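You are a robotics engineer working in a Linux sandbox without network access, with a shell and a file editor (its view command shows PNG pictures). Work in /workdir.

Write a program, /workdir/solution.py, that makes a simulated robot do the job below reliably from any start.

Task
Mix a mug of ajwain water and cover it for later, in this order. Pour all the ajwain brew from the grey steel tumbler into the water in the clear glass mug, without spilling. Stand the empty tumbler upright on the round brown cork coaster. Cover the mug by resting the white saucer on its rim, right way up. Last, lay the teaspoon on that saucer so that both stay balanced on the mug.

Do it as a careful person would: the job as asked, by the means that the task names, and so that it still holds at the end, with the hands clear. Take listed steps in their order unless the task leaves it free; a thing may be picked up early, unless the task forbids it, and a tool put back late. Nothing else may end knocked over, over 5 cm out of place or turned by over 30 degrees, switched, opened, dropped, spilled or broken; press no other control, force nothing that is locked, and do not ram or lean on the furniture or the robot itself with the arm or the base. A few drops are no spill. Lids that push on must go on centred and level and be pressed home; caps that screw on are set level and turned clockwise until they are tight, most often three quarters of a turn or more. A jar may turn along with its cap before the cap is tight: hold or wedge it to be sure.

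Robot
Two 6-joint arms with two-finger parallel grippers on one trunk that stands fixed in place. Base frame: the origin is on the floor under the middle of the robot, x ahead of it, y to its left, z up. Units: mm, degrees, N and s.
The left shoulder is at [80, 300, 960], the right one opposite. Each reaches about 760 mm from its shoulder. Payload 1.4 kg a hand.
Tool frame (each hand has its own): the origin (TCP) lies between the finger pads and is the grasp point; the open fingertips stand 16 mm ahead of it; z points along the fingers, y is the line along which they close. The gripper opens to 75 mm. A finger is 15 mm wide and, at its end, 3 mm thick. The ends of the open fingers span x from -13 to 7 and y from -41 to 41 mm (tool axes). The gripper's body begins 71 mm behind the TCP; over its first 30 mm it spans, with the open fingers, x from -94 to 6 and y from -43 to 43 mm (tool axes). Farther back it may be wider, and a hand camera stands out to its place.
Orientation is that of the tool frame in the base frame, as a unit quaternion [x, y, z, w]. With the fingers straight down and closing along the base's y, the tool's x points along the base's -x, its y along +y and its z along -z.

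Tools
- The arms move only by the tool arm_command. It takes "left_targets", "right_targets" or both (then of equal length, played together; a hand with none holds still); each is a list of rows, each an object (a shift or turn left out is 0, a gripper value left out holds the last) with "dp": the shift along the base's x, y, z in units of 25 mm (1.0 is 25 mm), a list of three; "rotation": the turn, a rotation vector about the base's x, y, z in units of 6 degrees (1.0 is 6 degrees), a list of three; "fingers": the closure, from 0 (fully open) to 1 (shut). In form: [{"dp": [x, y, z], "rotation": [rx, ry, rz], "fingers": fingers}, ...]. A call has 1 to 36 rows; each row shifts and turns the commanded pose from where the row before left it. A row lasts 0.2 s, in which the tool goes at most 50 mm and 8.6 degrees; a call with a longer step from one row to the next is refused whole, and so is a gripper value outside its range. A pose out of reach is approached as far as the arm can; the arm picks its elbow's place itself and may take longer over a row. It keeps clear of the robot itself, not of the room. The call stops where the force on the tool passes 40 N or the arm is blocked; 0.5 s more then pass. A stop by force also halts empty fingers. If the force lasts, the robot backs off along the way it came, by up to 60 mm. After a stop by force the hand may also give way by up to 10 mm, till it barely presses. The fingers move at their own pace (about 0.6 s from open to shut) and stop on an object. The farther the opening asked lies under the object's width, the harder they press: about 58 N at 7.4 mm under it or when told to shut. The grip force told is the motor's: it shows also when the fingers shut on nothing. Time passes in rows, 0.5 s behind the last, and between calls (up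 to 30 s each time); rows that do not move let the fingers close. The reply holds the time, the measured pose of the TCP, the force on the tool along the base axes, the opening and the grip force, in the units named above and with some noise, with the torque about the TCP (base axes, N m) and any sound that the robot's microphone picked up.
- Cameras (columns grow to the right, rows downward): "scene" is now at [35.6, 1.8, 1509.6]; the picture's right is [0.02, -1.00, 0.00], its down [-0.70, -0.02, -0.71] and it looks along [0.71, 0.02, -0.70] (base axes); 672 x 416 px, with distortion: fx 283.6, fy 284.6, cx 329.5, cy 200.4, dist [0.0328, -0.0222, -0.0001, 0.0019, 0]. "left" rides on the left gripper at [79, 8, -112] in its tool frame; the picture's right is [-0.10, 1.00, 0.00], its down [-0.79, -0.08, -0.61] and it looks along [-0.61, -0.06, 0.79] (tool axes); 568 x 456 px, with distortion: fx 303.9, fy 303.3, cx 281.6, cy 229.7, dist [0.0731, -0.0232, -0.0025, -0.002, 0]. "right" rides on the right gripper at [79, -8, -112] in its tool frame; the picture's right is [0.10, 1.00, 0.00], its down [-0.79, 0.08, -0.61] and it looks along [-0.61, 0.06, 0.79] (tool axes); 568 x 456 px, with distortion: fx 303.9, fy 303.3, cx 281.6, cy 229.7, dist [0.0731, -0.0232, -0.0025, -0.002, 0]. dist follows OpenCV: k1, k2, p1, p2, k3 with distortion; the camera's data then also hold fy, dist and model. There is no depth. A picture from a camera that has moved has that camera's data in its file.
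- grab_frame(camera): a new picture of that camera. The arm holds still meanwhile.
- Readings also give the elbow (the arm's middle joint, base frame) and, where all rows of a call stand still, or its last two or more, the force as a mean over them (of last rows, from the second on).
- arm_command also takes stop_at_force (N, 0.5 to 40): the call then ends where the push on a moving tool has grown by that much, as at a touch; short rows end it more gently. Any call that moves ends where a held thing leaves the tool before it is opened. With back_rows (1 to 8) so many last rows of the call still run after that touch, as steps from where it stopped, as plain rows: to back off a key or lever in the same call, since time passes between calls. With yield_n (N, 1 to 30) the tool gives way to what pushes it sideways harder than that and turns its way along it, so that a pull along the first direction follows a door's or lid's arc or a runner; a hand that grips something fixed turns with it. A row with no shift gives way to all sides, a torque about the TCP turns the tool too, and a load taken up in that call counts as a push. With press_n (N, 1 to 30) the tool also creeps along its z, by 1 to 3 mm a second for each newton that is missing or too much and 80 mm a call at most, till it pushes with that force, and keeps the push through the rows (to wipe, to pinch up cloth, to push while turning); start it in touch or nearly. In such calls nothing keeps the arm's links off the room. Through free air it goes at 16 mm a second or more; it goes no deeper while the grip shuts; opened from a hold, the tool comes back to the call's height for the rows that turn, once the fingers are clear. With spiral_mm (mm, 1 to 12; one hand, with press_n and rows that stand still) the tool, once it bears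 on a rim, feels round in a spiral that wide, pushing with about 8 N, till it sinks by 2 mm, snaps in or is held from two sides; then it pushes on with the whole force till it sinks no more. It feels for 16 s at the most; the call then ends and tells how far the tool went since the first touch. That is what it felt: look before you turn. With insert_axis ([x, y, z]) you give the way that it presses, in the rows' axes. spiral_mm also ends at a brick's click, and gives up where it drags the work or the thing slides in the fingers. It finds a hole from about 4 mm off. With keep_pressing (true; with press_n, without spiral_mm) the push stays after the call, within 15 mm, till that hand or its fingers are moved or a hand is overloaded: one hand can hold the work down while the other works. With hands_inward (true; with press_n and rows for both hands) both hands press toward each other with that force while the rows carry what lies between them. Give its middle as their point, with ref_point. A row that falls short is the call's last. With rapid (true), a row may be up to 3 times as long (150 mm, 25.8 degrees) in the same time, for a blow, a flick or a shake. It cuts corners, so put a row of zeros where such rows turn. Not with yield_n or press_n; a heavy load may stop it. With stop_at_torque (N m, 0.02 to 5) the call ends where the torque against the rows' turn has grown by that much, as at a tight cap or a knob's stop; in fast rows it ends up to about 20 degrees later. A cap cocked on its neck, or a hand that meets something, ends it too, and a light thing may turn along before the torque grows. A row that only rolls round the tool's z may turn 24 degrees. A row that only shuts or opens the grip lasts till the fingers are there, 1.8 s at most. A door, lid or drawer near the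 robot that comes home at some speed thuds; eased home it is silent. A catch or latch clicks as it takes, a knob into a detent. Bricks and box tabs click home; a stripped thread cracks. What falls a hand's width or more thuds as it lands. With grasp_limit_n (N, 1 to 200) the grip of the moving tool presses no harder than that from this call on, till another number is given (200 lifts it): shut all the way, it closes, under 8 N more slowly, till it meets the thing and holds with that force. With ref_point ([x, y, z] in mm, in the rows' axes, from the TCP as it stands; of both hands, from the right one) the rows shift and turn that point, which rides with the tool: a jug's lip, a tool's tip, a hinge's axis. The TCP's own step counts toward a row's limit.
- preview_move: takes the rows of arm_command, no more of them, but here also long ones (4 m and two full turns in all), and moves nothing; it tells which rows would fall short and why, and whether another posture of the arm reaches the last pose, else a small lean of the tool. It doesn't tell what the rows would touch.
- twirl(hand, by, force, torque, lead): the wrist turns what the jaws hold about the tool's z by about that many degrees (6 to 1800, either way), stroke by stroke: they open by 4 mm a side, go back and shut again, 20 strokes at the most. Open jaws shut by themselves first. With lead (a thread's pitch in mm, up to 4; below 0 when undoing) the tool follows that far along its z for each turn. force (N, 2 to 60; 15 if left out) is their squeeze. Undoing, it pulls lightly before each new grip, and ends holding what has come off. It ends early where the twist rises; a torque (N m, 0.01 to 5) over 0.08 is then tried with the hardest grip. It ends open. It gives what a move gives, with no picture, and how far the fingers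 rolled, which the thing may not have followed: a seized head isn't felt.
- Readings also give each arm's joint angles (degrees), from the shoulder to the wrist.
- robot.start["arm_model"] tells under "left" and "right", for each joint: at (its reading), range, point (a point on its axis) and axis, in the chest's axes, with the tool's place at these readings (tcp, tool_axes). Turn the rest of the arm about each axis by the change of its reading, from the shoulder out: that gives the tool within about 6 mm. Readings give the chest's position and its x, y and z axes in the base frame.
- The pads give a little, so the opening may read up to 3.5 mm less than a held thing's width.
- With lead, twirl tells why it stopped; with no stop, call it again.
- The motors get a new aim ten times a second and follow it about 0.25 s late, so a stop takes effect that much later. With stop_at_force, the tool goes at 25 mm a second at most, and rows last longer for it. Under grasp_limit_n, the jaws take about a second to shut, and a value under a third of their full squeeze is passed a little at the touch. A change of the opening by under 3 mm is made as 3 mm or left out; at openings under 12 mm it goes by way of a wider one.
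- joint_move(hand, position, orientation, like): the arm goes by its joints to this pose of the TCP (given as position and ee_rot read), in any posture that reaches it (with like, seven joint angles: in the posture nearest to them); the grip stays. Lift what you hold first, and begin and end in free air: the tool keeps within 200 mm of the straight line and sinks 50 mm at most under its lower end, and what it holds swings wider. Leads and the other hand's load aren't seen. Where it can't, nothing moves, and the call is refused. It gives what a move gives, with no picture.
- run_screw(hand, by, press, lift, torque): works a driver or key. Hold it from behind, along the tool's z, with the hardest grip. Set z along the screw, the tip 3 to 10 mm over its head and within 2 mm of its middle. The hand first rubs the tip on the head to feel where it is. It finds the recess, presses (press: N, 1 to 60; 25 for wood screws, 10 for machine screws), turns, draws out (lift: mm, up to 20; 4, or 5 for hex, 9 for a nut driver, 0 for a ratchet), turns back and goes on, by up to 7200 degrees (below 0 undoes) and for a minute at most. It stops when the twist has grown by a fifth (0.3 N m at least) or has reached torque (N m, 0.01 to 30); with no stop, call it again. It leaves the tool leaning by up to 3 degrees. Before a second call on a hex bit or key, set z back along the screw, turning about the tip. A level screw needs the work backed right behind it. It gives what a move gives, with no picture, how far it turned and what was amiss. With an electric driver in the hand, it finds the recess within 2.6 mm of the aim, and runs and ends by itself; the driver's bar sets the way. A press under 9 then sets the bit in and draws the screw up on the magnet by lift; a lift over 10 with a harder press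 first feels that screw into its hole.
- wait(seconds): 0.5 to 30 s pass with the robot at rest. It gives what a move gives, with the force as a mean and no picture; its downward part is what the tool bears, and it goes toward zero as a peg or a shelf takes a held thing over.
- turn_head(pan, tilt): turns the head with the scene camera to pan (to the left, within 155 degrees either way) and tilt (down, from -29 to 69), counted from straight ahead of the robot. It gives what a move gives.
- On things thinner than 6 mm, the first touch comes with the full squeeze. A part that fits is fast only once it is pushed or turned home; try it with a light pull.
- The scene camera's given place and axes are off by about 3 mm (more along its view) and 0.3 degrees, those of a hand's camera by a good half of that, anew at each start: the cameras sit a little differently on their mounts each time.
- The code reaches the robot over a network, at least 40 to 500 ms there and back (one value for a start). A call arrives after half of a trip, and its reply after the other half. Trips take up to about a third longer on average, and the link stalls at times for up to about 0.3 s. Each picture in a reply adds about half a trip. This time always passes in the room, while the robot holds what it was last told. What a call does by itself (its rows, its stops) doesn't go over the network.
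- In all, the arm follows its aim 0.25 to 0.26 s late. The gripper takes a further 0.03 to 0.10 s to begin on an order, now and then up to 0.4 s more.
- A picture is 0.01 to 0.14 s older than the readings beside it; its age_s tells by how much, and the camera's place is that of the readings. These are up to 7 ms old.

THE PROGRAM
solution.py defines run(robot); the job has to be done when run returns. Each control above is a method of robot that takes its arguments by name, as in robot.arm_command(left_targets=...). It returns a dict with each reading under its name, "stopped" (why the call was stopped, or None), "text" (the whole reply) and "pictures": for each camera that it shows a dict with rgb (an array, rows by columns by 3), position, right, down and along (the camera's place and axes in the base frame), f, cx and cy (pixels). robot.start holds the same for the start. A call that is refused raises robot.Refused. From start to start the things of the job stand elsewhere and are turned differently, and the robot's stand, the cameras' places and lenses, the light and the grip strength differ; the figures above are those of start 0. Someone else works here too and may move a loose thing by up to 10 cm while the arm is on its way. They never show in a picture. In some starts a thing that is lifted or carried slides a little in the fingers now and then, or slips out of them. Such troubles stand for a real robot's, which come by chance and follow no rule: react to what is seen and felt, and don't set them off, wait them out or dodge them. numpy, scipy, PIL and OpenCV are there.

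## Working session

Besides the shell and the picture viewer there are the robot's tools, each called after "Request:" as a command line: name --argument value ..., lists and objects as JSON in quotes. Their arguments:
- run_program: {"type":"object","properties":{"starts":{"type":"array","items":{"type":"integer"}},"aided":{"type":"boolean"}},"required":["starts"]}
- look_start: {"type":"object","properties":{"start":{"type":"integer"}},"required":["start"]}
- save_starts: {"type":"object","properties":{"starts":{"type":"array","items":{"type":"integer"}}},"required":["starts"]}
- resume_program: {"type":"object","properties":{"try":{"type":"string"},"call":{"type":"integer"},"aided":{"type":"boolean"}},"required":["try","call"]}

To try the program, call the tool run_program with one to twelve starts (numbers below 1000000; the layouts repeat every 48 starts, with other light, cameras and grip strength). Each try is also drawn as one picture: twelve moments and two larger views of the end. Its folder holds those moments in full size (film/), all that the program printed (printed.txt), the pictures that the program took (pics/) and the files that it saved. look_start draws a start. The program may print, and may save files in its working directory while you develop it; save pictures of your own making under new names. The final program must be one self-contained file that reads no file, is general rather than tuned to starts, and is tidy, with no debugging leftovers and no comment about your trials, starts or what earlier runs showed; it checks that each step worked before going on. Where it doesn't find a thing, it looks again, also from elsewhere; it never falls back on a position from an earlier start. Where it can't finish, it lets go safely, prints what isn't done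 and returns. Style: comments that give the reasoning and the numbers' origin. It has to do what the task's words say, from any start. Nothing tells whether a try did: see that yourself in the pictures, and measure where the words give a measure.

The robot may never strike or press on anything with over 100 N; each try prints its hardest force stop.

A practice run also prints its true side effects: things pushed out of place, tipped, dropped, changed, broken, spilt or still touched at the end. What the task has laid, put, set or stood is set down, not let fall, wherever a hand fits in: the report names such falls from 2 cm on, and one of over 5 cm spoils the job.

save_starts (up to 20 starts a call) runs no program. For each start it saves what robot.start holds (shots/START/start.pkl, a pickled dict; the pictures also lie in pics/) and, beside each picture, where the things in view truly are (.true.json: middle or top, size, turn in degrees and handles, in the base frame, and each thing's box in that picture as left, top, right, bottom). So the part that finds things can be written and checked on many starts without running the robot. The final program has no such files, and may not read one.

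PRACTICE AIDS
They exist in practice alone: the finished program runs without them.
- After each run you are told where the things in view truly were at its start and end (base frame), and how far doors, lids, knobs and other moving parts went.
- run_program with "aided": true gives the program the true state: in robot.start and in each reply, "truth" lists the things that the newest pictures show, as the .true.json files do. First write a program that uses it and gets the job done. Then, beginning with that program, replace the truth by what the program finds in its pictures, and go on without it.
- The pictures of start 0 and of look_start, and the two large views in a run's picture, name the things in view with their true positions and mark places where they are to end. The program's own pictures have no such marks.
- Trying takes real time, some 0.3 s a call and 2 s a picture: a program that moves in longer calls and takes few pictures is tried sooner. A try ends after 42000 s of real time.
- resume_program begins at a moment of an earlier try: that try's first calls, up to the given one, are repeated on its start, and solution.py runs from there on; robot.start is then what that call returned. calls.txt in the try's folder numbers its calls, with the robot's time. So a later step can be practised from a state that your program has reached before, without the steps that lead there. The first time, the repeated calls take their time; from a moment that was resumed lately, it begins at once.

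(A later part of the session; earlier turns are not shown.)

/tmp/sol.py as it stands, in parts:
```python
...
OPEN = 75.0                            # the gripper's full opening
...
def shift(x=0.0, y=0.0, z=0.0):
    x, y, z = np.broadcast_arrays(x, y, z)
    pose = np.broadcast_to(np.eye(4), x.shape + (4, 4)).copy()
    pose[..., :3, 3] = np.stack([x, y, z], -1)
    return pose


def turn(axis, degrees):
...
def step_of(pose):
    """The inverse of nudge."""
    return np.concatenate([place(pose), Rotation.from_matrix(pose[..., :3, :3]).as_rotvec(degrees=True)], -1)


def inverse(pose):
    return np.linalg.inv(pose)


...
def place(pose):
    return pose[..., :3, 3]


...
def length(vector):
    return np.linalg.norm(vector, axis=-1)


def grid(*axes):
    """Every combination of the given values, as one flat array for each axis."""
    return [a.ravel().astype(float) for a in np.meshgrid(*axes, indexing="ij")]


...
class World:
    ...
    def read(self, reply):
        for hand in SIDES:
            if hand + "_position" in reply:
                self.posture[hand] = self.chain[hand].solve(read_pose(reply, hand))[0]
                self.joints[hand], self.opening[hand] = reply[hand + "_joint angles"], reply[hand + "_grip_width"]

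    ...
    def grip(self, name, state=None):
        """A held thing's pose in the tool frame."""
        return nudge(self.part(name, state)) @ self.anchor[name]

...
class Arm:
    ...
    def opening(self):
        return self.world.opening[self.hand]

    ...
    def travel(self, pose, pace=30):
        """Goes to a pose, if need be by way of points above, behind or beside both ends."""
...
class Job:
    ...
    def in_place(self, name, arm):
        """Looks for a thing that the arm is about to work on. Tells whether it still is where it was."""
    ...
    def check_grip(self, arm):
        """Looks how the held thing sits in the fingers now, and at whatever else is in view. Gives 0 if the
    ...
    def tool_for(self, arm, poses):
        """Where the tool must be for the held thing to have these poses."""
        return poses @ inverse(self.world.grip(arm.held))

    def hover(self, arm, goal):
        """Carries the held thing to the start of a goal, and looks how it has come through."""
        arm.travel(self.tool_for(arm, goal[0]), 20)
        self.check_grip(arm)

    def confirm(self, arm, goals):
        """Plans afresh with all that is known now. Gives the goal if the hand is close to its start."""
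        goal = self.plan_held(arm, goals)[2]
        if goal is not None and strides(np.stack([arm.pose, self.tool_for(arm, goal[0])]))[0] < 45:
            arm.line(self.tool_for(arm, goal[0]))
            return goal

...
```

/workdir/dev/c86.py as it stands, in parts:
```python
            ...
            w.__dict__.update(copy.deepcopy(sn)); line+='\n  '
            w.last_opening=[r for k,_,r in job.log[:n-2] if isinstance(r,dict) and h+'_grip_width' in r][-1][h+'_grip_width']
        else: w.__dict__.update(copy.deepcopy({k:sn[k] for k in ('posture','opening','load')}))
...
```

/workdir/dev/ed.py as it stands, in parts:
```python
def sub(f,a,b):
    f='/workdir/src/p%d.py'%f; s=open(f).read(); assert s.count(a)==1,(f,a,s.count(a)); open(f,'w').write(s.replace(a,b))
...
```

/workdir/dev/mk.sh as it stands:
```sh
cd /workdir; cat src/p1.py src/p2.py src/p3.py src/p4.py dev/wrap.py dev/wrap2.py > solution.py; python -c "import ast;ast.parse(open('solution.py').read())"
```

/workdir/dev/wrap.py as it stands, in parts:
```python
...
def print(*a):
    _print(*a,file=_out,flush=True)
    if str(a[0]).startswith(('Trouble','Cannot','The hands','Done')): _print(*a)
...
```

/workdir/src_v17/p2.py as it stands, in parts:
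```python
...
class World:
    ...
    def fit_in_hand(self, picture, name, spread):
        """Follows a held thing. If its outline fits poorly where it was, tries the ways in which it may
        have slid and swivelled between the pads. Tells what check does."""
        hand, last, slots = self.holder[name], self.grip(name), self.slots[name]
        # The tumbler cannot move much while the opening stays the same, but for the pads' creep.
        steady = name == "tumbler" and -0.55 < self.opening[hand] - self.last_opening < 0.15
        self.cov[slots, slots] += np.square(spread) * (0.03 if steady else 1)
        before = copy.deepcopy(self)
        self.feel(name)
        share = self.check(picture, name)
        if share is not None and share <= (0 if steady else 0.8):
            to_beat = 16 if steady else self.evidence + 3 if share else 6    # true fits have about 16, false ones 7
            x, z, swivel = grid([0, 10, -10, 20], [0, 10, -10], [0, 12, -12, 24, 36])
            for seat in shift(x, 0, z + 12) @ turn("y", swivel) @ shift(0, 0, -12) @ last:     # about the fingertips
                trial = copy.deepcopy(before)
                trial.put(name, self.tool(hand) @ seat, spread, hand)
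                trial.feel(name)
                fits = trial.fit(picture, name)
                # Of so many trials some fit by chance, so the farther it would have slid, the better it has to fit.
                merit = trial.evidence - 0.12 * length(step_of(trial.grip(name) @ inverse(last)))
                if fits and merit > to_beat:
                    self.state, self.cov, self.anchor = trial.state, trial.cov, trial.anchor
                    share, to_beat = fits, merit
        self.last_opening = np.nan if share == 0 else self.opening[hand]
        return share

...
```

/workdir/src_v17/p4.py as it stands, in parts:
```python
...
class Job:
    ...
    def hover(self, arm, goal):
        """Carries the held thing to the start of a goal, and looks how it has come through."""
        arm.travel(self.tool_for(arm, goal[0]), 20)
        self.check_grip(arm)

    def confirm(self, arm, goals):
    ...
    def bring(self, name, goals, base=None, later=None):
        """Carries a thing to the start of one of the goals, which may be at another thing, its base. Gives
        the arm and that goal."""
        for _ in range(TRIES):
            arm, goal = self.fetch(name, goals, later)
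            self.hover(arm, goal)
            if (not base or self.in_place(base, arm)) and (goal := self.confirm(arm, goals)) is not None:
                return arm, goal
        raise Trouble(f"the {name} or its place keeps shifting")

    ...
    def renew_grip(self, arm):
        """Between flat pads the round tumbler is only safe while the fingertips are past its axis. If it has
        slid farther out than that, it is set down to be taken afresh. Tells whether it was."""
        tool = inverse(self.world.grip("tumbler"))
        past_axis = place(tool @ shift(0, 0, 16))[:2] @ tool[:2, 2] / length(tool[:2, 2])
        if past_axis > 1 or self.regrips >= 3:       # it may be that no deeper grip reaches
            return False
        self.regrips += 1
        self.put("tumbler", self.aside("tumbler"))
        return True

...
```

View /workdir/dev/t.png

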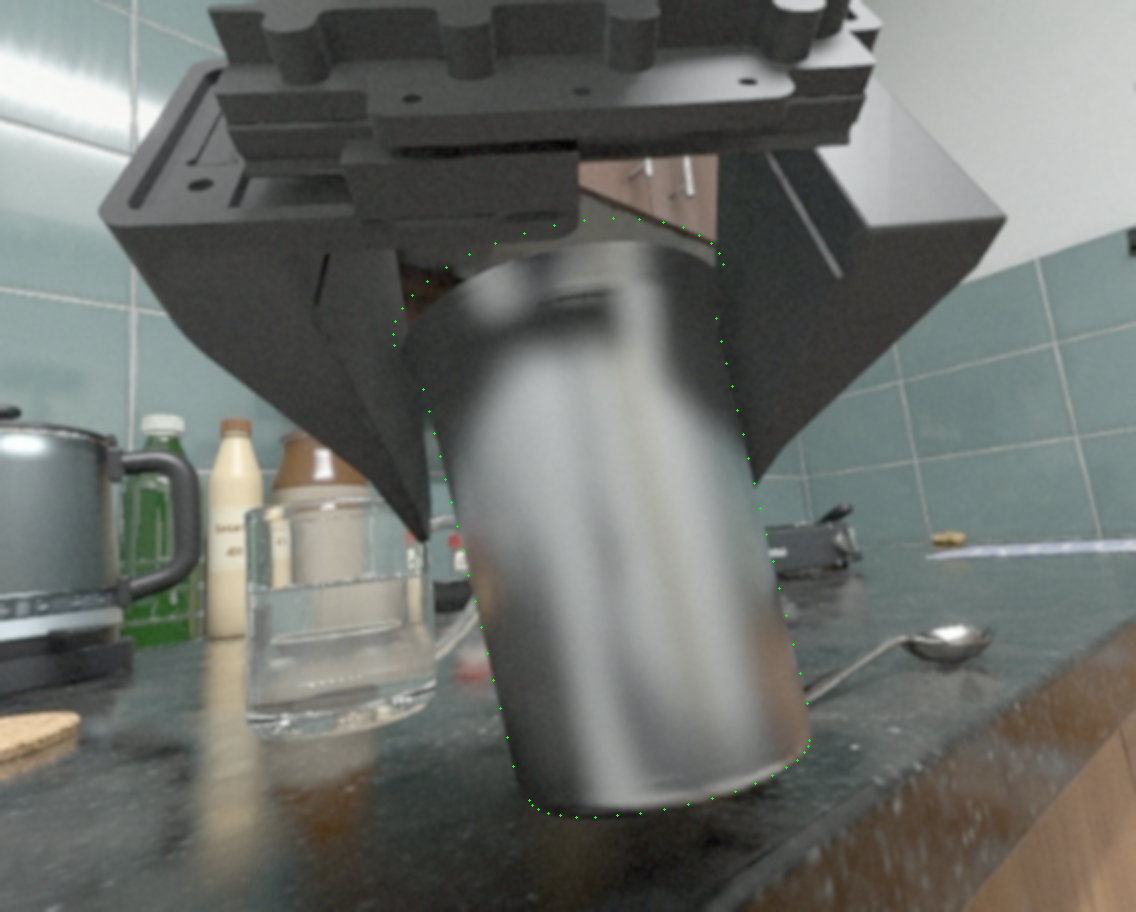

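```bash
cd /workdir/dev; cat c76.py; cat > c89.py <<'E'
"""tumbler holding periods: opening and seat through time; prints only those with a change"""
import glob,re,sys,os
n=0
for run in sorted(glob.glob('/workdir/runs/0[45]*_start*')):
    if int(os.path.basename(run)[:3])<43 or not os.path.exists(run+'/dev.txt'): continue
    txt=open(run+'/dev.txt').read(); 
    for part in re.split(r'PICK ',txt)[1:]:
        if not part.startswith('tumbler'): continue
        n+=1
        rows=re.findall(r'#(\d+) grip  (\w+) w([\d.]+) .*? d(-?\d+) h(-?\d+) p(-?\d+) lean (\d+)',part)
        if len(rows)<2: continue
        w=[float(r[2]) for r in rows]; h=[int(r[4]) for r in rows]; d=[int(r[3]) for r in rows]
        if max(w)-min(w)>1.0 or max(h)-min(h)>7 or max(d)-min(d)>7:
            print(os.path.basename(run),' '.join('%s/w%s/d%s,h%s,p%s/L%s'%(r[0],*r[2:]) for r in rows), 'SLIP' if 'slipped' in part else '')
print(n)
E
python c89.py | cut -c1-330
```

```text
import re,glob,numpy as np
for f in sorted(glob.glob('/workdir/runs/0[345]*/dev.txt')):
    if int(f.split('/')[3][:3])<36: continue
    last=None
    for l in open(f):
        m=re.search(r'jaws0 +\w +w ([\d.]+)',l)
        if m: last=float(m[1]); first=True
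        m=re.search(r'#(\d+) grip  tum w([\d.]+) \[(.*?)\] (.*)',l)
        if m:
            d=np.array(m[3].split(),float); wd=float(m[2])
            if abs(d[4])>=7 or np.hypot(d[0],d[2])>=8: print(f.split('/')[3],m[1],'first' if first else '     ','w %.1f dw %+.1f'%(wd,wd-last),d[[0,2,4]],m[4])
            last=wd; first=False
043_start235 46/w65.0/d5,h29,p29/L1 48/w64.7/d6,h28,p29/L1 55/w64.7/d4,h29,p28/L45 57/w64.7/d4,h29,p29/L60 59/w64.5/d4,h29,p29/L82 61/w61.4/d2,h28,p27/L105 67/w61.4/d2,h28,p27/L0 70/w61.4/d2,h29,p27/L0 
043_start264 46/w69.7/d10,h33,p28/L1 48/w71.2/d18,h49,p25/L3 
043_start265 48/w64.6/d7,h31,p29/L2 50/w64.6/d6,h30,p29/L0 57/w61.5/d11,h29,p28/L46 59/w61.5/d11,h28,p29/L60 61/w61.5/d10,h29,p29/L83 63/w61.5/d10,h29,p29/L106 69/w61.5/d10,h28,p29/L1 72/w61.5/d10,h29,p28/L1 
043_start280 48/w66.7/d10,h28,p29/L2 50/w66.7/d10,h28,p28/L1 57/w66.5/d10,h29,p29/L45 59/w66.3/d9,h29,p29/L60 61/w66.3/d9,h29,p30/L83 63/w66.3/d9,h29,p29/L107 69/w65.9/d13,h29,p31/L3 72/w65.5/d10,h28,p30/L2 
044_start264 72/w62.9/d16,h40,p9/L3 74/w64.8/d14,h61,p-5/L14 78/w64.6/d13,h61,p-4/L1 85/w64.8/d13,h62,p-3/L45 87/w64.8/d13,h62,p-3/L60 89/w64.4/d13,h62,p-4/L83 91/w64.4/d13,h63,p-4/L106 97/w64.4/d13,h62,p-3/L1 100/w64.4/d13,h62,p-4/L6 
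045_start243 44/w63.8/d5,h28,p30/L2 46/w65.0/d20,h53,p-0/L30 50/w65.0/d20,h53,p-1/L1 57/w63.8/d23,h53,p-2/L44 59/w63.8/d23,h53,p-3/L60 61/w63.8/d24,h52,p-3/L83 63/w63.8/d24,h52,p-3/L106 69/w63.8/d24,h52,p-3/L0 72/w63.5/d23,h53,p-3/L6 
046_start255 80/w65.2/d7,h30,p29/L1 82/w65.2/d7,h29,p30/L0 92/w65.0/d7,h30,p30/L0 99/w65.0/d7,h29,p29/L45 101/w65.0/d7,h29,p29/L60 103/w65.0/d7,h30,p29/L82 105/w61.6/d5,h29,p29/L105 111/w61.4/d5,h29,p29/L1 115/w61.2/d7,h30,p29/L0 
046_start260 47/w65.1/d5,h29,p29/L2 49/w65.1/d8,h28,p29/L0 56/w65.1/d9,h29,p29/L45 58/w65.1/d7,h29,p28/L60 60/w64.8/d7,h30,p28/L83 62/w64.8/d7,h30,p29/L106 68/w62.6/d7,h29,p28/L1 71/w62.6/d7,h28,p28/L4 
048_start263 121/w65.6/d7,h29,p29/L2 123/w65.6/d7,h28,p30/L1 130/w65.6/d8,h28,p29/L45 132/w65.5/d8,h28,p29/L61 134/w65.5/d8,h28,p28/L83 136/w65.3/d8,h29,p28/L106 142/w64.9/d18,h34,p13/L16 145/w64.8/d18,h34,p13/L10 
048_start269 48/w66.7/d8,h29,p30/L2 50/w66.7/d16,h27,p31/L1 57/w66.7/d15,h29,p29/L45 59/w66.7/d14,h29,p29/L60 61/w66.3/d14,h31,p28/L83 63/w66.3/d14,h28,p30/L104 69/w66.3/d13,h30,p29/L1 72/w66.3/d12,h29,p28/L1 
048_start273 45/w66.6/d7,h39,p26/L1 47/w66.6/d7,h40,p27/L0 55/w62.5/d6,h41,p23/L45 57/w62.5/d5,h41,p22/L60 59/w62.5/d5,h41,p22/L83 61/w62.5/d5,h40,p22/L105 67/w61.4/d-1,h37,p15/L8 70/w61.4/d-1,h37,p15/L1 
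049_start277 49/w64.6/d9,h30,p27/L1 51/w64.6/d10,h29,p27/L1 58/w64.6/d8,h31,p27/L45 60/w64.6/d8,h31,p27/L61 62/w64.5/d8,h31,p26/L82 64/w64.5/d8,h31,p27/L106 70/w61.9/d7,h31,p26/L2 74/w61.9/d6,h30,p25/L2 
049_start283 41/w64.9/d8,h30,p27/L1 43/w64.9/d8,h30,p26/L0 50/w64.9/d5,h31,p26/L45 52/w64.8/d5,h31,p25/L60 54/w64.8/d5,h31,p25/L83 56/w64.8/d4,h32,p26/L106 62/w62.0/d11,h29,p29/L3 65/w62.0/d11,h29,p28/L1 
051_start298 50/w69.2/d9,h29,p29/L1 52/w68.9/d10,h29,p29/L0 59/w68.9/d9,h30,p29/L45 61/w68.9/d10,h30,p29/L60 63/w68.9/d10,h30,p29/L84 65/w68.9/d9,h30,p30/L105 71/w68.1/d10,h30,p30/L0 74/w68.1/d9,h30,p29/L1 
052_start313 44/w65.5/d9,h32,p27/L1 46/w65.5/d7,h32,p30/L3 53/w65.5/d7,h31,p29/L45 55/w65.1/d7,h32,p29/L60 57/w65.1/d7,h32,p29/L83 59/w65.1/d7,h32,p29/L106 65/w64.7/d7,h32,p29/L0 69/w64.4/d7,h31,p27/L9 
052_start317 50/w69.8/d10,h32,p29/L1 52/w71.1/d10,h32,p29/L0 59/w71.1/d10,h33,p31/L43 61/w71.1/d10,h33,p31/L59 63/w71.0/d9,h34,p31/L83 65/w71.0/d9,h34,p31/L106 71/w71.0/d9,h34,p31/L0 74/w71.0/d9,h34,p31/L0 
052_start318 112/w68.3/d0,h62,p23/L2 115/w63.2/d-4,h59,p23/L8 
224
```

```bash
cd /workdir/dev; cat ed.py; grep -n "last_opening" -r ../src *.py | grep -v "^c8" ; cat wrap2.py | head -120; cat ../src/p3.py
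```

```text
def sub(f,a,b):
    f='/workdir/src/p%d.py'%f; s=open(f).read(); assert s.count(a)==1,(f,a,s.count(a)); open(f,'w').write(s.replace(a,b))
def cut(f,a,b,new):
    f='/workdir/src/p%d.py'%f; s=open(f).read(); assert s.count(a)==1,(f,a,s.count(a)); i=s.index(a); j=s.index(b,i) if b else len(s); open(f,'w').write(s[:i]+new+s[j:])
../src/p2.py:156:        self.last_opening = np.nan                   # when a held thing was last looked at, if it was seen
../src/p2.py:180:            self.last_opening = self.opening[holder]
../src/p2.py:355:        steady = name == "tumbler" and -0.55 < self.opening[hand] - self.last_opening < 0.15
../src/p2.py:373:        self.last_opening = np.nan if share == 0 else self.opening[hand]
c25.py:11:        else: w.anchor['tumbler']=last[1]; w.reset('tumbler',1); w.last_opening=last[3]; w.cov[ix]=last[4]
c25.py:12:        b=w.grip('tumbler'); st=abs(w.last_opening-w.opening[pic.camera])<.3; w.fit_in_hand(pic,'tumbler',IN_HAND['tumbler']); last=(n,w.grip('tumbler'),pic.camera,w.last_opening,w.cov[ix].copy())
c75.py:6:    cam,sn=job.snap[n]; w.__dict__.update(copy.deepcopy(sn)); pic=w.develop(cam,job.log[n-1][2]['pictures'][cam]); w.last_opening=w.opening[cam]+.4
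c78.py:2:job,w=restore('048_start263',142); cam,sn=job.snap[142]; pic=w.develop(cam,job.log[141][2]['pictures'][cam]); w.last_opening=65.3; b=w.grip('tumbler')
c78.py:14:            w.anchor['tumbler']=S@w.anchor['tumbler']; w.last_opening=0
clean_v9.py:393:        self.last_opening = OPEN                     # when a held thing was last looked at
clean_v9.py:415:            self.last_opening = self.opening[holder]
clean_v9.py:569:        steady = name == "tumbler" and abs(self.opening[hand] - self.last_opening) < 0.3
clean_v9.py:570:        self.last_opening = self.opening[hand]
e2.py:7:        steady = name == "tumbler" and abs(self.opening[hand] - self.last_opening) < 0.3
e2.py:8:        self.last_opening = self.opening[hand]
e2.py:16:sub(2,'''        self.anchor, self.holder = {}, {}   ''','''        self.last_opening = OPEN                     # when a held thing was last looked at
e3.py:2:sub(2,'''        self.last_opening = self.opening[hand]
e3.py:4:''','''        self.last_opening = self.opening[hand]
e3.py:12:            self.last_opening = self.opening[holder]
def _note(arm, what, name=None, tool=None):
    job=_J[0]; r=job.robot; w=job.world; name=name or arm.held or _J[1]
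    if r.truth: r.grab_frame(camera=arm.hand)
    e=''
    if tool is not None:
        e=step_of(arm.pose@inverse(tool)); e[:3]=place(arm.pose)-place(tool); e='err %s'%e
    est=''
    if name in w.anchor: P=w.pose(name); est='%s %.0f'%(place(P@shift(0,0,HEIGHT[name]/2)),lean(P))+(' yaw %.0f'%bearing(P[:3,0]) if name=='teaspoon' else '')
    print('%4d #%d %-7s %s %s w %.1f | est %s | %s'%(r.clock,len(r.log),what,arm.hand[0],e,arm.opening,est,tr(r,name) if r.truth and name else ''))
_J=[None,None]
def _wrap(cls,name,after=None,before=None):
    f=getattr(cls,name)
    def g(self,*a,**k):
        if before: before(self,*a,**k)
        out=f(self,*a,**k)
        if after: after(self,*a,**k)
        return out
    setattr(cls,name,g)
_wrap(Job,'__init__',lambda s,r: _J.__setitem__(0,s))
def _pk0(s,arm,name,grip):
    _J[1]=name; print('PICK',name,arm.hand,np.argmin([abs(g-grip).sum() for g,_ in grips(name)]))
_wrap(Job,'pick',before=_pk0)
_wrap(Arm,'fingers',lambda s,o,**k: (o==0 or s.world.anchor and _J[1] and length(place(s.pose)-place(s.world.pose(_J[1])))<110) and _note(s,'jaws%d'%o))
_wrap(Arm,'line',lambda s,p,*a: _J[1] and _note(s,'line',None,p))
_wrap(Arm,'settle',lambda s,p,w=0,**k: w<4 and _note(s,'settle',None,p))
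_wrap(Job,'set_down',before=lambda s,arm,p: print('SET',arm.held,place(p),'lean %.0f'%lean(p),'pitch %.0f'%(lean(s.tool_for(arm,p))-90)))
_look=Job.look
def _look2(self,camera,sought=(),anywhere=False):
    w=self.world; q={}; chk=w.check; fnd=w.find
    def check(p,n):
        r=chk(p,n)
        if r is not None and n not in q: q[n]='%s%s%s'%(n[:3],'+' if r else '-','%.2f'%r if 0<r<.75 else '')
        return r
    def find(p,n,a=False):
        q.setdefault(n,''); b=n in w.anchor and place(w.pose(n)); r=fnd(p,n,a); q[n]+=' find-%s%s'%(n[:3],('=%s'%(place(w.pose(n))-b)[:2] if b is not False else '!') if r else '?'); return r
    w.check=check; w.find=find
    try: out=_look(self,camera,sought,anywhere)
    finally: del w.check, w.find
    o='     #%d %-5s %s'%(len(self.robot.log),camera,' '.join(q.values()))
    for n in w.anchor:
        if w.holder[n]==camera and out[n]: o+=' d%s'%w.part(n)
    last=self.__dict__.setdefault('_t',{})
    for t in self.robot.truth:
        n=[n for n in _TN if _TN[n]==t['name']]
        if not n: continue
        c=np.array(t.get('centre') or t['top'])
        if n[0] in last and length(c-last[n[0]])>2 and not w.holder.get(n[0]): o+=' MOVED %s %s'%(n[0],c-last[n[0]])
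        last[n[0]]=c
        if w.holder.get(n[0]): del last[n[0]]
    print(o); return out
Job.look=_look2
_ds=World.dark_share
def _ds2(w,p):
    v=_ds(w,p); print('dark %.3f'%v); return v
World.dark_share=_ds2
_dev=World.develop; _snap={}
def _develop(w,camera,data):
    _snap[len(_J[0].robot.log)]=(camera,copy.deepcopy({k:getattr(w,k) for k in ('state','cov','posture','opening','load','anchor','holder')})); return _dev(w,camera,data)
World.develop=_develop
_run2=run
def run(robot):
    _run2(robot); _pk.dump(_snap,open('snap.pkl','wb'))
_cg=Job.check_grip
def _cg2(self,arm):
    w=self.world; n=arm.held; b=w.grip(n); _sh=_cg(self,arm); d=step_of(w.grip(n)@inverse(b)); o=''
    if n=='tumbler':
        g=inverse(w.grip(n)); tip=carry(g,[[0,0,16]])[0]; dirn=g[:2,2]/length(g[:2,2]); o='d%.0f h%.0f p%.0f'%(tip[:2]@dirn,tip[2],lean(g)-90)
    if n!='teaspoon': print('     #%d grip  %s w%.1f %s %s lean %.0f'%(len(self.robot.log),n[:3],arm.opening,'LOST' if not d.round(6).any() else d.round(),o,lean(w.pose(n))))
    return _sh
Job.check_grip=_cg2
_wc=World.water_colour
def _wc2(w,p):
    v=_wc(w,p); print('water %.2f %.2f'%tuple(v)); return v
World.water_colour=_wc2
# ---- fault injection (dev only)
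_FAULT=None
if _FAULT=='saucer':
    _sd0=Job.set_down
    def _sd1(self,arm,pose,done=[]):
        if arm.held=='saucer' and not done: done.append(1); pose=shift(8,6,0)@pose
        return _sd0(self,arm,pose)
    Job.set_down=_sd1
_rk=Job.rake; _raked=[]
def _rk2(self):
    w=self.world; _J[1]='teaspoon'; a=w.pose('teaspoon'); _rk(self); b=w.pose('teaspoon')
    print('RAKE',place(a)[:2],'%.0f'%bearing(a[:3,0]),'->',place(b)[:2],'%.0f'%bearing(b[:3,0]),'edge %.0f'%w.edge)
    if place(b)[0]<place(a)[0]-20 and self.can_take is not None: _raked.append(1)
Job.rake=_rk2
if _FAULT=='rake':
    _ft=Job.fetch
    def _ft2(self,name,*a,**k):
        for _ in range(2):
            if name=='teaspoon' and not _raked and not self.world.holder[name]:
                try: self.rake()
                except Trouble as t: print('forced rake:',t); _raked.append(0)
        return _ft(self,name,*a,**k)
    Job.fetch=_ft2
_cal=Job.calibrate
def _cal2(self,arm):
    print('CALIBRATE',arm.hand); _cal(self,arm)
Job.calibrate=_cal2
if _FAULT=='calib':
    _sv=Job.survey; _dv=World.develop; _once=[]
    def _sv2(self):
        _sv(self); w=self.world; w.state[w.slots['right'][[0,4]]]+=[2.0,1.5]; print('POISONED')
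    Job.survey=_sv2
    _lk=Job.look
    def _lk2(self,camera,*a,**k):
        out=_lk(self,camera,*a,**k)
        if camera=='left' and not _once: _once.append(1); w=self.world; w.state[w.slots['left'][[0,3]]]+=[3.0,4]; print('FALSE FIRST FIT')
        return out
    Job.look=_lk2


# ---------------------------------------------------------------- moving an arm

def mesh(*counts):
    """Weights that turn the eight corners of a block into a lattice of points through it."""
    weights = np.ones((1, 1))
    for count in counts:
        share = np.linspace(0, 1, count)
        weights = np.kron(weights, np.column_stack([1 - share, share]))
    return weights


def between(first, last, count):
    """Poses on the straight way from one to another, turning evenly."""
    step = step_of(inverse(first) @ last)
    return first @ nudge(np.linspace(0, 1, count)[:, None] * step)


def strides(poses):
    """The length of each step of a path; a degree counts as 4 mm."""
    steps = step_of(inverse(poses[:-1]) @ poses[1:])
    return np.maximum(length(steps[:, :3]), 4 * length(steps[:, 3:]))


class Arm:
    """Moves one arm to true poses: past its joints' errors and friction, and clear of the things."""

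    STICTION = np.array([0.25, 0.7, 0.5, 0.45, 0.25, 0.25])    # how far a joint's aim must lead it
    SOFTNESS = np.array([0.72, 0.72, 0.72, 5.7, 5.7, 5.7])     # degrees that a joint gives per N m
    LATTICE = mesh(4, 4, 3)
    # The saucer's thin rim would pass between the lattice's points, and on the mug a touch knocks it off.
    KEEP_OUT = {"saucer": [(0, 85, -15, 20)]}

    def __init__(self, robot, world, hand):
        self.robot, self.world, self.hand = robot, world, hand
        self.chain = world.chain[hand]
        self.command = None                          # rows are steps from this pose
        self.bearing = np.zeros(6)                   # the part of its lead that holds up the load
        self.headroom = -2.0                         # least gap to the worktop: the blocks are a little large
        self.sync()

    @property
    def posture(self):
        return self.world.posture[self.hand]

    @property
    def pose(self):
        return self.world.tool(self.hand)

    @property
    def opening(self):
        return self.world.opening[self.hand]

    @property
    def held(self):
        return next((name for name, holder in self.world.holder.items() if holder == self.hand), None)

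    def heading(self, pose):
        """The direction from the shoulder to a pose."""
        return bearing(place(pose) - self.chain.base)

    def solve(self, poses):
        return self.chain.true_posture(poses, self.world.part(self.hand), self.world.load[self.hand])

    def poses(self, postures):
        return self.chain.true_pose(postures, self.world.part(self.hand), self.world.load[self.hand])

    def droop(self, posture):
        """How far the held thing's weight pulls the joints from their aim."""
        if not self.held:
            return np.zeros(6)
        frames = np.array(self.chain.frames(posture))
        middle = place(frames[6] @ self.world.grip(self.held) @ shift(0, 0, 0.4 * HEIGHT[self.held]))
        axes = frames[range(6), :3, [2, 1, 1, 1, 2, 0]]
        torques = np.cross(middle - place(frames[:6]), [0, 0, -self.world.load[self.hand] / 1000])
        return self.SOFTNESS * (torques * axes).sum(1)

    def lead(self):
        """How far the joints' aim lies beyond them, other than for the load."""
        return self.chain.solve(self.command)[0] - self.posture - self.bearing

    def sync(self):
        """A move on the spot, which makes the robot agree on the commanded pose."""
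        self.command = self.chain.frames(self.posture + self.bearing)[-1]
        with contextlib.suppress(self.robot.Refused):
            self.world.read(self.robot.joint_move(
                hand=self.hand, position=place(self.command).tolist(), like=self.world.joints[self.hand],
                orientation=Rotation.from_matrix(self.command[:3, :3]).as_quat().tolist()))

    def check_aim(self):
        """In free air, a lead beyond what friction explains means that the robot holds another aim."""
        if not self.held and np.abs(self.lead()).max() > 2.5:
            self.sync()

    def send(self, rows, **options):
        try:
            reply = self.robot.arm_command(**{self.hand + "_targets": rows}, **options)
        except self.robot.Refused as refusal:
            self.sync()
            raise Trouble(f"the {self.hand} arm refused a move ({refusal})") from None
        self.world.read(reply)
        if reply["stopped"]:                         # the rest of the rows was not played
            self.bearing = np.zeros(6)
            self.sync()
        name = self.held
        shut = name == "tumbler" and self.opening < LEAST_WIDTH[name]
        if shut or name and "left the tool" in (reply["stopped"] or ""):
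            self.world.release(name)
            raise Trouble(f"the {name} slipped out of the fingers")
        if reply["stopped"]:
            raise Trouble(f"the {self.hand} arm was stopped ({reply['stopped']})")

    def fingers(self, opening, **options):
        self.send([{"fingers": max(1 - opening / OPEN, 0)}] * 2, **options)

    def follow(self, path, pace):
        """Runs along postures at up to pace mm a row, easing in and out. A joint sticks until its aim
        leads it by a certain angle, so that lead is added in the direction in which it is to go."""
        path = np.vstack([self.posture, np.clip(path, self.chain.low, self.chain.high)])
        swings = 3 * np.abs(np.diff(path, axis=0)).max(1)            # a nearly straight arm folds fast, and overshoots
        along = np.r_[0, np.cumsum(np.maximum(strides(self.chain.frames(path)[-1]), swings) + 1e-6)]
        calls = int(along[-1] / (20 * pace)) + 1
        for start, end in itertools.pairwise(np.linspace(0, along[-1], calls + 1)):
            count = int(1.6 * (end - start) / pace) + 2
            stations = start + (end - start) * (1 - np.cos(np.linspace(0, np.pi, count + 1))) / 2
            postures = np.column_stack([np.interp(stations, along, joint) for joint in path.T])
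            # The robot's aim wanders by a millimetre, which is degrees to a nearly straight elbow. So a lead beyond
            # what friction explains is not taken back on a turn, but fades within a few seconds as the aim does.
            lead = np.clip(self.lead(), -self.STICTION, self.STICTION)
            wander, rows = self.lead() - lead, []
            for before, posture in itertools.pairwise(postures):
                lead += 4 * self.STICTION * (posture - before)       # reversed over half a degree
                lead, wander = np.clip(lead, -self.STICTION, self.STICTION), 0.92 * wander
                self.bearing = -self.droop(posture)
                step = step_of(inverse(self.command) @ self.chain.frames(posture + lead + wander + self.bearing)[-1])
                step /= max(1, length(step[:3]) / 48, length(step[3:]) / 8.4)    # a row's limits; the next catches up
                dp, rotation = step.reshape(2, 3) @ self.command[:3, :3].T
                rows.append({"dp": (dp / 25).tolist(), "rotation": (rotation / 6).tolist()})
                self.command = self.command @ nudge(step)
            self.send(rows + [{"dp": [0, 0, 0]}])

    def line(self, pose, pace=8):
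        self.follow(self.solve(between(self.pose, pose, 12))[0][1:], pace)

    def settle(self, pose, within, leeway=0):
        """Works off what friction has left of the way to a pose, as far as the joints' limits allow. The tool
        may stay above or below it by the leeway."""
        exact, height = np.clip(self.solve(pose)[0], self.chain.low, self.chain.high), place(pose)[2]
        for _ in range(5):
            goal = self.swung(exact, np.clip(place(self.pose)[2], height - leeway, height + leeway))
            if strides(self.poses(np.stack([self.posture, goal])))[0] < within:
                break
            self.follow(goal, 8)

    def swung(self, posture, height):
        """The posture in which the shoulder alone has taken the tool to this height. The tool works about
        level with the shoulder, so it moves nearly upright."""
        tool = place(self.poses(posture))
        return posture + np.degrees((tool[2] - height) / length((tool - self.chain.base)[:2])) * np.eye(6)[1]

    def lower(self, height):
        """Brings the tool down by the shoulder alone. On a straight way the elbow may have to turn back,
        and then it overshoots by up to a centimetre."""
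        if place(self.pose)[2] > height + 1.5:
            self.follow(self.swung(self.posture, height), 4)

    # ------------------------------------------------------------ keeping clear

    def other_arm(self):
        """Points that fill the other arm and what it holds, ready for asking distances."""
        world, hand = self.world, "right" if self.hand == "left" else "left"
        points = [(mesh(6, 4, 4) @ world.body(hand, world.posture[hand], world.opening[hand])).reshape(-1, 3)]
        points += [carry(world.pose(name), hull(name)) for name in world.anchor if world.holder[name] == hand]
        return KDTree(np.vstack(points))

    def gaps(self, postures, other_arm=None, opening=None, grip=None, skip=()):
        """For each posture, how far the arm with what it holds is from the worktop (first), from where
        the mug's handle may be (second), and from each thing and the other arm."""
        world = self.world
        corners = world.body(self.hand, postures, self.opening if opening is None else opening)
        points = (self.LATTICE @ corners).reshape(len(postures), -1, 3)
        name, in_hand = grip or (self.held, self.held and world.grip(self.held))
        if name and name not in skip:
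            points = np.concatenate([points, carry(self.poses(postures) @ in_hand, hull(name))], 1)
        far = np.full(points.shape[:2], 100.0)
        short = np.minimum(world.edge - 25 - points[..., 0], points[..., 2] - COUNTER + 50)    # over the doors' handles
        gaps = [np.maximum(points[..., 2] - COUNTER, short),
                world.gap("mug", points, [(0, 70, 0, 78)]) if "mug" in world.anchor else far,
                other_arm.query(points[:, ::5], distance_upper_bound=150)[0] - 50 if other_arm else far]
        gaps += [world.gap(other, points, self.KEEP_OUT.get(other)) for other in world.anchor
                 if other not in (name, *skip)]
        return np.stack([gap.min(1) for gap in gaps], 1)

    def travel(self, pose, pace=30):
        """Goes to a pose, if need be by way of points above, behind or beside both ends."""
        ends = np.stack([self.pose, pose])
        goal, slack = self.solve(pose)
        if slack < -3:
            raise Trouble(f"the {self.hand} arm does not reach that far")
        other_arm = self.other_arm()
        end_gaps = self.gaps(np.stack([self.posture, goal]), other_arm)

        def leg(corners, margin, nearest):
            """The postures on the way along some poses, or None if it is not clear."""
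            counts = (strides(np.stack(corners)) / 15).astype(int) + 2
            poses = np.vstack([between(*pair, count) for pair, count in zip(itertools.pairwise(corners), counts)])
            postures, slack = self.solve(poses)
            if not self.held:                        # only what is held must stay level
                postures, slack = np.linspace(postures[0], postures[-1], len(poses)), slack[[0, -1]]
            if slack.min() < -4 or place(poses)[:, 0].min() < nearest:
                return None
            # Close to its ends a way may be as tight as they are.
            away = length(place(self.poses(postures))[:, None] - place(ends))
            need = np.minimum(margin, (end_gaps + 0.01 * margin * away[..., None] - 2).min(1))
            return postures if (self.gaps(postures, other_arm) > need).all() else None

        def detour(pair):
            return strides(np.vstack([pair[0][0], pair[1][0][::-1]])).sum()

        steps = [shift([0, -back], 0, [0, up]) for back in (0, 25, 50, 110, 200) for up in (0, 40, 90, 140, 190)]
        # What is carried stays well over the worktop if it can, so that it would not fall to the floor.
        inside = min(*place(ends)[:, 0], self.world.edge + 150)
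        demands = [(25, inside - 35), (12, inside - 35)] if self.held else []
        if self.held == "teaspoon":                  # it lies near the edge: round the saucer rather by the side
            demands = [(25, inside - 10), (12, inside - 10), *demands]
            steps += [shift([0, -back, -back], [0, side, side], [0, 0, up])
                      for back in (0, 25) for side in (45, -45, 90, -90) for up in (90, 140)]
        for demand in demands + [(25, -np.inf), (12, -np.inf), (3, -np.inf)]:
            ways = []
            for end in ends:
                exits = [turn("z", self.heading(end)) @ step @ turn("z", -self.heading(end)) @ end for step in steps]
                ways.append([(way, postures) for way in exits if (postures := leg(way, *demand)) is not None])
            for (first, out), (last, back_in) in sorted(itertools.product(*ways), key=detour):
                across = leg([first[-1], last[-1]], *demand)
                if across is not None:
                    self.check_aim()
                    self.follow(np.vstack([out, across, back_in[::-1]]), pace)
                    return self.check_aim()
        raise Trouble(f"no free way for the {self.hand} arm")

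    def best(self, poses, cost, room=30, extra=None, **how):
        """The cheapest of many sequences of poses that the arm can follow clear of the things: its cost
        (infinite if there is none) and index. Too little room, or a joint near its limit, adds to the cost."""
        postures, slack = self.solve(poses)
        slack = slack.min(1)
        cost = np.where(slack > 0.3, cost + 2 * np.maximum(10 - slack, 0) + 0.1 * np.maximum(40 - slack, 0), np.inf)
        cost += 6 * np.maximum(21 - postures[..., 2].min(1), 0)      # there the elbow's friction can read as 40 N
        winner, lowest = None, np.inf
        for index in np.argsort(cost):
            if cost[index] >= lowest:
                break
            gaps = self.gaps(postures[index], **how)
            total = cost[index] + 3 * max(room - gaps[:, 1:].min(), 0) + 15 * max(3 - gaps[:, 1].min(), 0)
            total += extra(poses[index]) if extra else 0
            if gaps[:, 0].min() > self.headroom and gaps[:, 2:].min() > 0.15 * room and total < lowest:
                winner, lowest = index, total
        return lowest, winner
```

```bash
cd /workdir/dev; cat > e_a.py <<'E'
from ed import *
sub(2,'''        self.last_opening = np.nan                   # when a held thing was last looked at, if it was seen
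''','''        self.last_opening = OPEN                     # when a held thing was taken or last seen in the fingers
        self.lost = False                            # whether the last look for it there has failed
''')
sub(2,'''            self.last_opening = self.opening[holder]
''','''            self.last_opening, self.lost = self.opening[holder], False
''')
sub(2,'''        steady = name == "tumbler" and -0.55 < self.opening[hand] - self.last_opening < 0.15
''','''        steady = name == "tumbler" and not self.lost and -0.55 < self.opening[hand] - self.last_opening < 0.15
''')
sub(2,'''            x, z, swivel = grid([0, 10, -10, 20], [0, 10, -10], [0, 12, -12, 24, 36])
            for seat in shift(x, 0, z + 12) @ turn("y", swivel) @ shift(0, 0, -12) @ last:     # about the fingertips
                trial = copy.deepcopy(before)
''','''            by_lip = self.opening[hand] > 67.5       # then the tumbler's wall has room to swing from pad to pad
            x, z, swivel, swing = grid([0, 10, -10, 20], [0, 10, -10], [0, 12, -12, 24, 36],
                                       [0, 8, -8] if by_lip else [0])
            seats = shift(x, 0, z + 12) @ turn("y", swivel) @ shift(0, 0, -12) @ last      # about the fingertips
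            for seat in seats @ shift(0, 0, 90) @ turn("x", swing) @ shift(0, 0, -90):
                trial = copy.deepcopy(before)
''')
sub(2,'''        self.last_opening = np.nan if share == 0 else self.opening[hand]
''','''        self.lost = share == 0
        if not self.lost:
            self.last_opening = self.opening[hand]
''')
sub(4,'''        """Carries the held thing to the start of a goal, and looks how it has come through."""
        arm.travel(self.tool_for(arm, goal[0]), 20)
        self.check_grip(arm)
''','''        """Carries the held thing to the start of a goal. Tells whether it still sits about as it did."""
        seat = self.world.grip(arm.held)
        arm.travel(self.tool_for(arm, goal[0]), 20)
        self.check_grip(arm)
        return length(step_of(self.world.grip(arm.held) @ inverse(seat))) < 15
''')
sub(4,'''            self.hover(arm, goal)
            if (not base or self.in_place(base, arm)) and (goal := self.confirm(arm, goals)) is not None:
                return arm, goal
''','''            if self.hover(arm, goal) and (not base or self.in_place(base, arm)):
                if (goal := self.confirm(arm, goals)) is not None:
                    return arm, goal
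''')
sub(4,'''        """Between flat pads the round tumbler is only safe while the fingertips are past its axis. If it has
        slid farther out than that, it is set down to be taken afresh. Tells whether it was."""
        tool = inverse(self.world.grip("tumbler"))
        past_axis = place(tool @ shift(0, 0, 16))[:2] @ tool[:2, 2] / length(tool[:2, 2])
        if past_axis > 1 or self.regrips >= 3:       # it may be that no deeper grip reaches
            return False
''','''        """Between flat pads the round tumbler is only safe while the fingertips are past its axis. If it has slid
        farther out, or the opening tells of a slide that no picture explains, it is set down to be taken afresh.
        Tells whether it was."""
        world = self.world
        tool = inverse(world.grip("tumbler"))
        past_axis = place(tool @ shift(0, 0, 16))[:2] @ tool[:2, 2] / length(tool[:2, 2])
        adrift = world.lost and abs(arm.opening - world.last_opening) > 0.6
        if past_axis > 1 and not adrift or self.regrips >= 3:        # it may be that no better grip reaches
            return False
''')
E
python e_a.py; cd ..; sh dev/mk.sh; cd dev
sed -i "s/w.last_opening=\[r for/w.lost=False; w.last_opening=[r for/" c84.py c86.py
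sed -i "s/'LOST' if not d.round(6).any() else d.round()/'LOST' if _sh==0 else d.round()/" wrap2.py; cd ..; sh dev/mk.sh; cd dev
(OMP_NUM_THREADS=1 python c84.py 052 048 > /tmp/a.txt &  OMP_NUM_THREADS=1 python c84.py 051 049 > /tmp/b.txt; wait); grep -B1 -E "LOST|was|\*" /tmp/a.txt /tmp/b.txt | cut -c1-330
```

```text
/tmp/a.txt-   #99 94 d12 h29 p30 | #101 96 d12 h29 p30 |
/tmp/a.txt:   #121 81 d7 h29 p29 | #123 79 d7 h29 p30 | #130 87 d7 h28 p30 | #132 69 d8 h29 p30 | #134 80 d8 h28 p29 | #136 85 d8 h29 p29 | #142 LOST* d8 h29 p29 (was d18 h34 p13) | #145 80* d6 h28 p31 (was d18 h34 p13) |
--
/tmp/a.txt-   #41 81 d11 h30 p30 | #43 92 d11 h31 p29 | #50 85 d11 h30 p29 | #52 81 d11 h30 p29 | #54 67 d10 h31 p29 | #56 88 d10 h31 p29 | #62 92 d10 h30 p29 | #65 88 d10 h31 p29 |
/tmp/a.txt:   #85 82 d0 h62 p21 | #88 71* d-3 h61 p17 |
--
/tmp/a.txt-   #45 100 d13 h30 p28 | #47 91 d13 h30 p29 | #54 84 d14 h30 p28 | #56 81 d14 h30 p29 | #58 81 d14 h30 p29 | #60 91 d14 h30 p29 | #66 91 d14 h30 p29 | #69 91 d13 h30 p29 | #81 91 d13 h30 p29 | #83 83 d13 h30 p29 | #85 73 d13 h30 p29 | #87 88 d13 h30 p29 | #93 90 d13 h30 p29 | #96 100 d13 h30 p29 |
/tmp/a.txt:   #118 84 d8 h30 p24 | #120 90* d13 h26 p21 |
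--
/tmp/a.txt-048_start273 
/tmp/a.txt:   #45 81 d5 h40 p26 | #47 75 d6 h40 p26 | #55 80 d3 h41 p23 | #57 76 d2 h42 p22 | #59 77 d2 h42 p20 | #61 76 d2 h41 p20 | #67 72* d-4 h41 p7 (was d-1 h37 p15) | #70 LOST* d-5 h41 p7 (was d-1 h37 p15) |
/tmp/a.txt:   #110 79 d6 h31 p25 | #112 68 d6 h31 p24 (was d11 h28 p29) |
--
/tmp/a.txt-052_start287 
/tmp/a.txt:   #43 91 d8 h31 p28 | #45 89 d9 h31 p28 | #52 82 d9 h31 p28 | #54 LOST* d9 h31 p28 | #56 84* d7 h30 p27 | #58 84 d8 h30 p28 | #64 91 d8 h30 p28 | #67 82 d9 h31 p28 |
--
/tmp/a.txt-052_start313 
/tmp/a.txt:   #44 95 d9 h32 p27 | #46 89* d7 h31 p30 | #53 74 d7 h31 p29 | #55 73 d7 h31 p29 | #57 86 d7 h32 p29 | #59 89 d7 h32 p29 | #65 92* d6 h32 p30 | #69 72 d6 h31 p31 |
--
/tmp/a.txt-052_start317 
/tmp/a.txt:   #50 78 d10 h32 p29 | #52 80* d22 h52 p23 (was d10 h32 p29) | #59 75 d19 h54 p22 (was d10 h33 p31) | #61 69 d19 h55 p21 (was d10 h33 p31) | #63 LOST* d19 h55 p21 (was d9 h34 p31) | #65 76* d16 h56 p22 (was d9 h34 p31) | #71 78 d16 h56 p21 (was d9 h34 p31) | #74 71 d15 h57 p21 (was d9 h34 p31) |
/tmp/a.txt-052_start318 
/tmp/a.txt:   #60 86* d15 h54 p2 | #62 90 d15 h54 p2 | #69 74 d14 h55 p3 | #71 74 d14 h55 p3 | #73 81 d14 h55 p4 | #75 74 d15 h55 p5 | #81 90 d15 h55 p4 | #84 75 d16 h55 p3 |
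/tmp/a.txt:   #112 76 d0 h62 p23 | #115 75* d-4 h59 p23 |
--
/tmp/a.txt-052_start321 
/tmp/a.txt:   #52 85 d9 h39 p19 | #54 79 d9 h38 p18 | #62 83 d8 h39 p18 | #64 76 d9 h40 p18 | #66 86 d9 h40 p18 | #68 LOST* d9 h40 p18 | #74 79* d9 h39 p17 | #77 81 d9 h40 p17 |
/tmp/a.txt-052_start322 
/tmp/a.txt:   #43 80 d8 h30 p28 | #45 74 d8 h29 p28 | #52 66 d8 h29 p29 | #54 LOST* d8 h29 p29 | #56 80* d6 h31 p29 | #59 85 d7 h31 p29 | #65 82 d7 h31 p28 | #68 86 d7 h30 p29 |
--
/tmp/b.txt-   #45 94 d11 h29 p30 | #47 90 d11 h29 p29 |
/tmp/b.txt:   #66 88 d10 h31 p28 | #68 69 d10 h31 p28 | #76 81 d10 h31 p28 | #78 71 d10 h31 p28 | #80 LOST* d10 h32 p28 | #82 71* d8 h32 p30 | #88 73 d8 h32 p30 | #91 76 d8 h32 p29 |
--
/tmp/b.txt-049_start277 
/tmp/b.txt:   #49 88 d9 h31 p27 | #51 78 d9 h31 p27 | #58 LOST* d9 h31 p27 | #60 78* d10 h31 p26 | #62 69 d10 h31 p26 | #64 89 d10 h31 p27 | #70 97 d11 h30 p27 | #74 79 d11 h30 p26 (was d6 h30 p25) |
--
/tmp/b.txt-049_start283 
/tmp/b.txt:   #41 94 d9 h30 p28 | #43 79 d9 h29 p28 | #50 LOST* d8 h30 p28 | #52 76* d8 h30 p29 | #54 LOST* d7 h31 p29 | #56 87* d3 h31 p27 | #62 68* d4 h31 p24 (was d11 h29 p29) | #65 78 d4 h31 p24 (was d11 h29 p28) |
--
/tmp/b.txt-049_start285 
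/tmp/b.txt:   #48 83 d8 h31 p28 | #50 72 d8 h30 p29 | #57 68 d7 h32 p30 | #59 70 d7 h32 p30 | #61 LOST* d7 h32 p30 | #63 88* d14 h30 p31 | #69 89 d12 h31 p29 | #73 77 d11 h32 p29 |
--
/tmp/b.txt-   #43 95 d8 h30 p29 | #45 89 d8 h30 p29 | #52 76 d8 h29 p29 | #54 68 d8 h29 p29 | #56 73 d8 h29 p29 | #58 82 d9 h29 p29 | #64 82 d8 h29 p29 | #67 88 d8 h30 p29 |
/tmp/b.txt:   #89 92* d21 h45 p3 | #91 85 d20 h46 p3 |
--
/tmp/b.txt-051_start292 
/tmp/b.txt:   #44 80 d7 h30 p28 | #46 74 d7 h30 p28 | #53 73 d7 h31 p28 | #55 68 d6 h31 p28 | #57 76 d7 h32 p27 | #59 76 d6 h31 p27 | #65 LOST* d7 h32 p27 | #68 79* d6 h30 p28 |
--
/tmp/b.txt-051_start295 
/tmp/b.txt:   #43 79* d21 h50 p2 (was d31 h38 p25) | #45 87 d21 h50 p2 (was d31 h38 p25) | #59 81* d13 h71 p-25 (was d31 h38 p25) | #66 71 d13 h71 p-24 (was d31 h38 p25) | #68 70 d13 h71 p-24 (was d31 h38 p25) | #70 75 d13 h70 p-23 (was d30 h38 p25) | #72 81 d12 h70 p-23 (was d31 h38 p25) | #78 79 d12 h70 p-23 (was d31 h38 p25) 
--
/tmp/b.txt-051_start297 
/tmp/b.txt:   #49 84 d9 h30 p28 | #51 70 d8 h30 p28 | #58 LOST* d7 h32 p28 | #60 73* d6 h32 p29 | #62 75 d5 h33 p30 | #64 76 d5 h33 p30 | #70 81 d6 h32 p29 | #74 83* d3 h32 p30 (was d8 h31 p29) |
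/tmp/b.txt-051_start298 
/tmp/b.txt:   #50 85 d9 h29 p29 | #52 70 d9 h30 p28 | #59 66 d9 h30 p28 | #61 LOST* d9 h30 p28 | #63 78* d10 h29 p30 | #65 84* d6 h31 p31 | #71 86* d9 h29 p30 | #74 86 d10 h30 p29 |
```

```bash
cd /workdir/dev; head -30 sim3.py; (OMP_NUM_THREADS=1 timeout 500 python sim3.py 1 "[29,3,10]" > /tmp/a.txt 2>&1 &  OMP_NUM_THREADS=1 timeout 500 python sim3.py 2 "[17,40]" > /tmp/b.txt 2>&1; wait); tail -n 8 /tmp/a.txt /tmp/b.txt | cut -c1-250
```

```text
"""offline, with random slides, slips, moves and stops"""
import sim; from sim import *
lib.ATTEMPTS=7
RAD={'mug':62,'saucer':78,'tumbler':38,'coaster':50,'teaspoon':14}
def free(w,n,P):
    pts=carry(P,[[x,0,0] for x in range(-72,73,12)]) if n=='teaspoon' else place(P)[None]
    if pts[:,0].min()<w.edge+RAD[n]*.6 or pts[:,0].max()>830: return False
    for o in DRUMS:
        if o==n or w.holder[o]: continue
        q=carry(w.pose(o),[[x,0,0] for x in range(-72,73,12)]) if o=='teaspoon' else place(w.pose(o))[None]
        if length(pts[:,None,:2]-q[:,:2]).min()<RAD[n]+RAD[o]+5: return False
    return True
def go3(seed,rs):
    rng=np.random.default_rng([seed,rs]); d,T=shot(seed); f=Fake(d); out=[]; left={'slide':rng.integers(1,3),'slip':rng.random()<.5,'move':rng.random()<.8,'stop':rng.random()<.3}
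    mover=rng.choice(list(DRUMS))
    def look(self,camera,sought=(),anywhere=False):
        w=self.world; f.job=self
        for name in sought:
            if name not in w.anchor: w.stand(name,T[name])
        if left['move'] and f.want and list(sought)==[mover] and camera=='scene' and not w.holder[mover] and place(w.pose(mover))[2]<COUNTER+2 and not (mover=='coaster' and length(w.offset('tumbler','coaster'))<50 and not w.holder['tumbler']) and not (mover=='mug' and self.covered()):
            left['move']=0
            for _ in range(100):
                a=rng.uniform(-np.pi,np.pi); v=rng.uniform(30,100)*np.array([np.cos(a),np.sin(a)]); P=shift(*v)@w.pose(mover)@turn('z',rng.uniform(-15,15))
                if free(w,mover,P) and min(length((place(P)-a.chain.base)[:2]) for a in self.arms.values())<(600 if mover=='teaspoon' else 700): w.stand(mover,P); out.append('MOVE-%s%s'%(mover[:3],place(P)[:2].round())); break
        return {n:True for n in DRUMS}
    def cg(self,arm):
        w=self.world; n=arm.held
        if n!='teaspoon' and left['slide'] and rng.random()<.35 and lean(w.pose(n))<30:
            left['slide']-=1
            if n=='tumbler': x,z,sw=rng.uniform(-5,18),rng.uniform(-13,6),rng.uniform(-15,32); S=shift(x,0,z)@turn('y',sw)
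==> /tmp/a.txt <==
OK  29 1 18s tum:L0 SLIDE-tum(10 0 4) sau:R0 SLIDE-sau(2 3 -3) tea:R16 SLIP-tea[ 376. -216.] !the teaspoon slipped out of the fingers. tea:R16 Done. off 0
OK  3 1 13s tum:L0 SLIDE-tum(3 5 -15) SLIDE-tum(12 -2 -2) MOVE-coa[537. 157.] sau:L0 tea:R6 Done. off 0
OK  10 1 12s tum:L0 sau:R1 tea:L6 Done. off 0

==> /tmp/b.txt <==
OK  17 2 156s tum:L0 SLIDE-tum(14 -2 30) SLIDE-tum(17 4 7) MOVE-mug[575.  -8.] tum:L0 STOP !the left arm was stopped (force). sau:R1 tea:R15 Done. off 0
OK  40 2 73s tum:L0 SLIDE-tum(10 -0 10) SLIDE-tum(14 -6 0) MOVE-coa[721. 104.] tea:R21 sau:R1 tea:L15 Done. off 0
```

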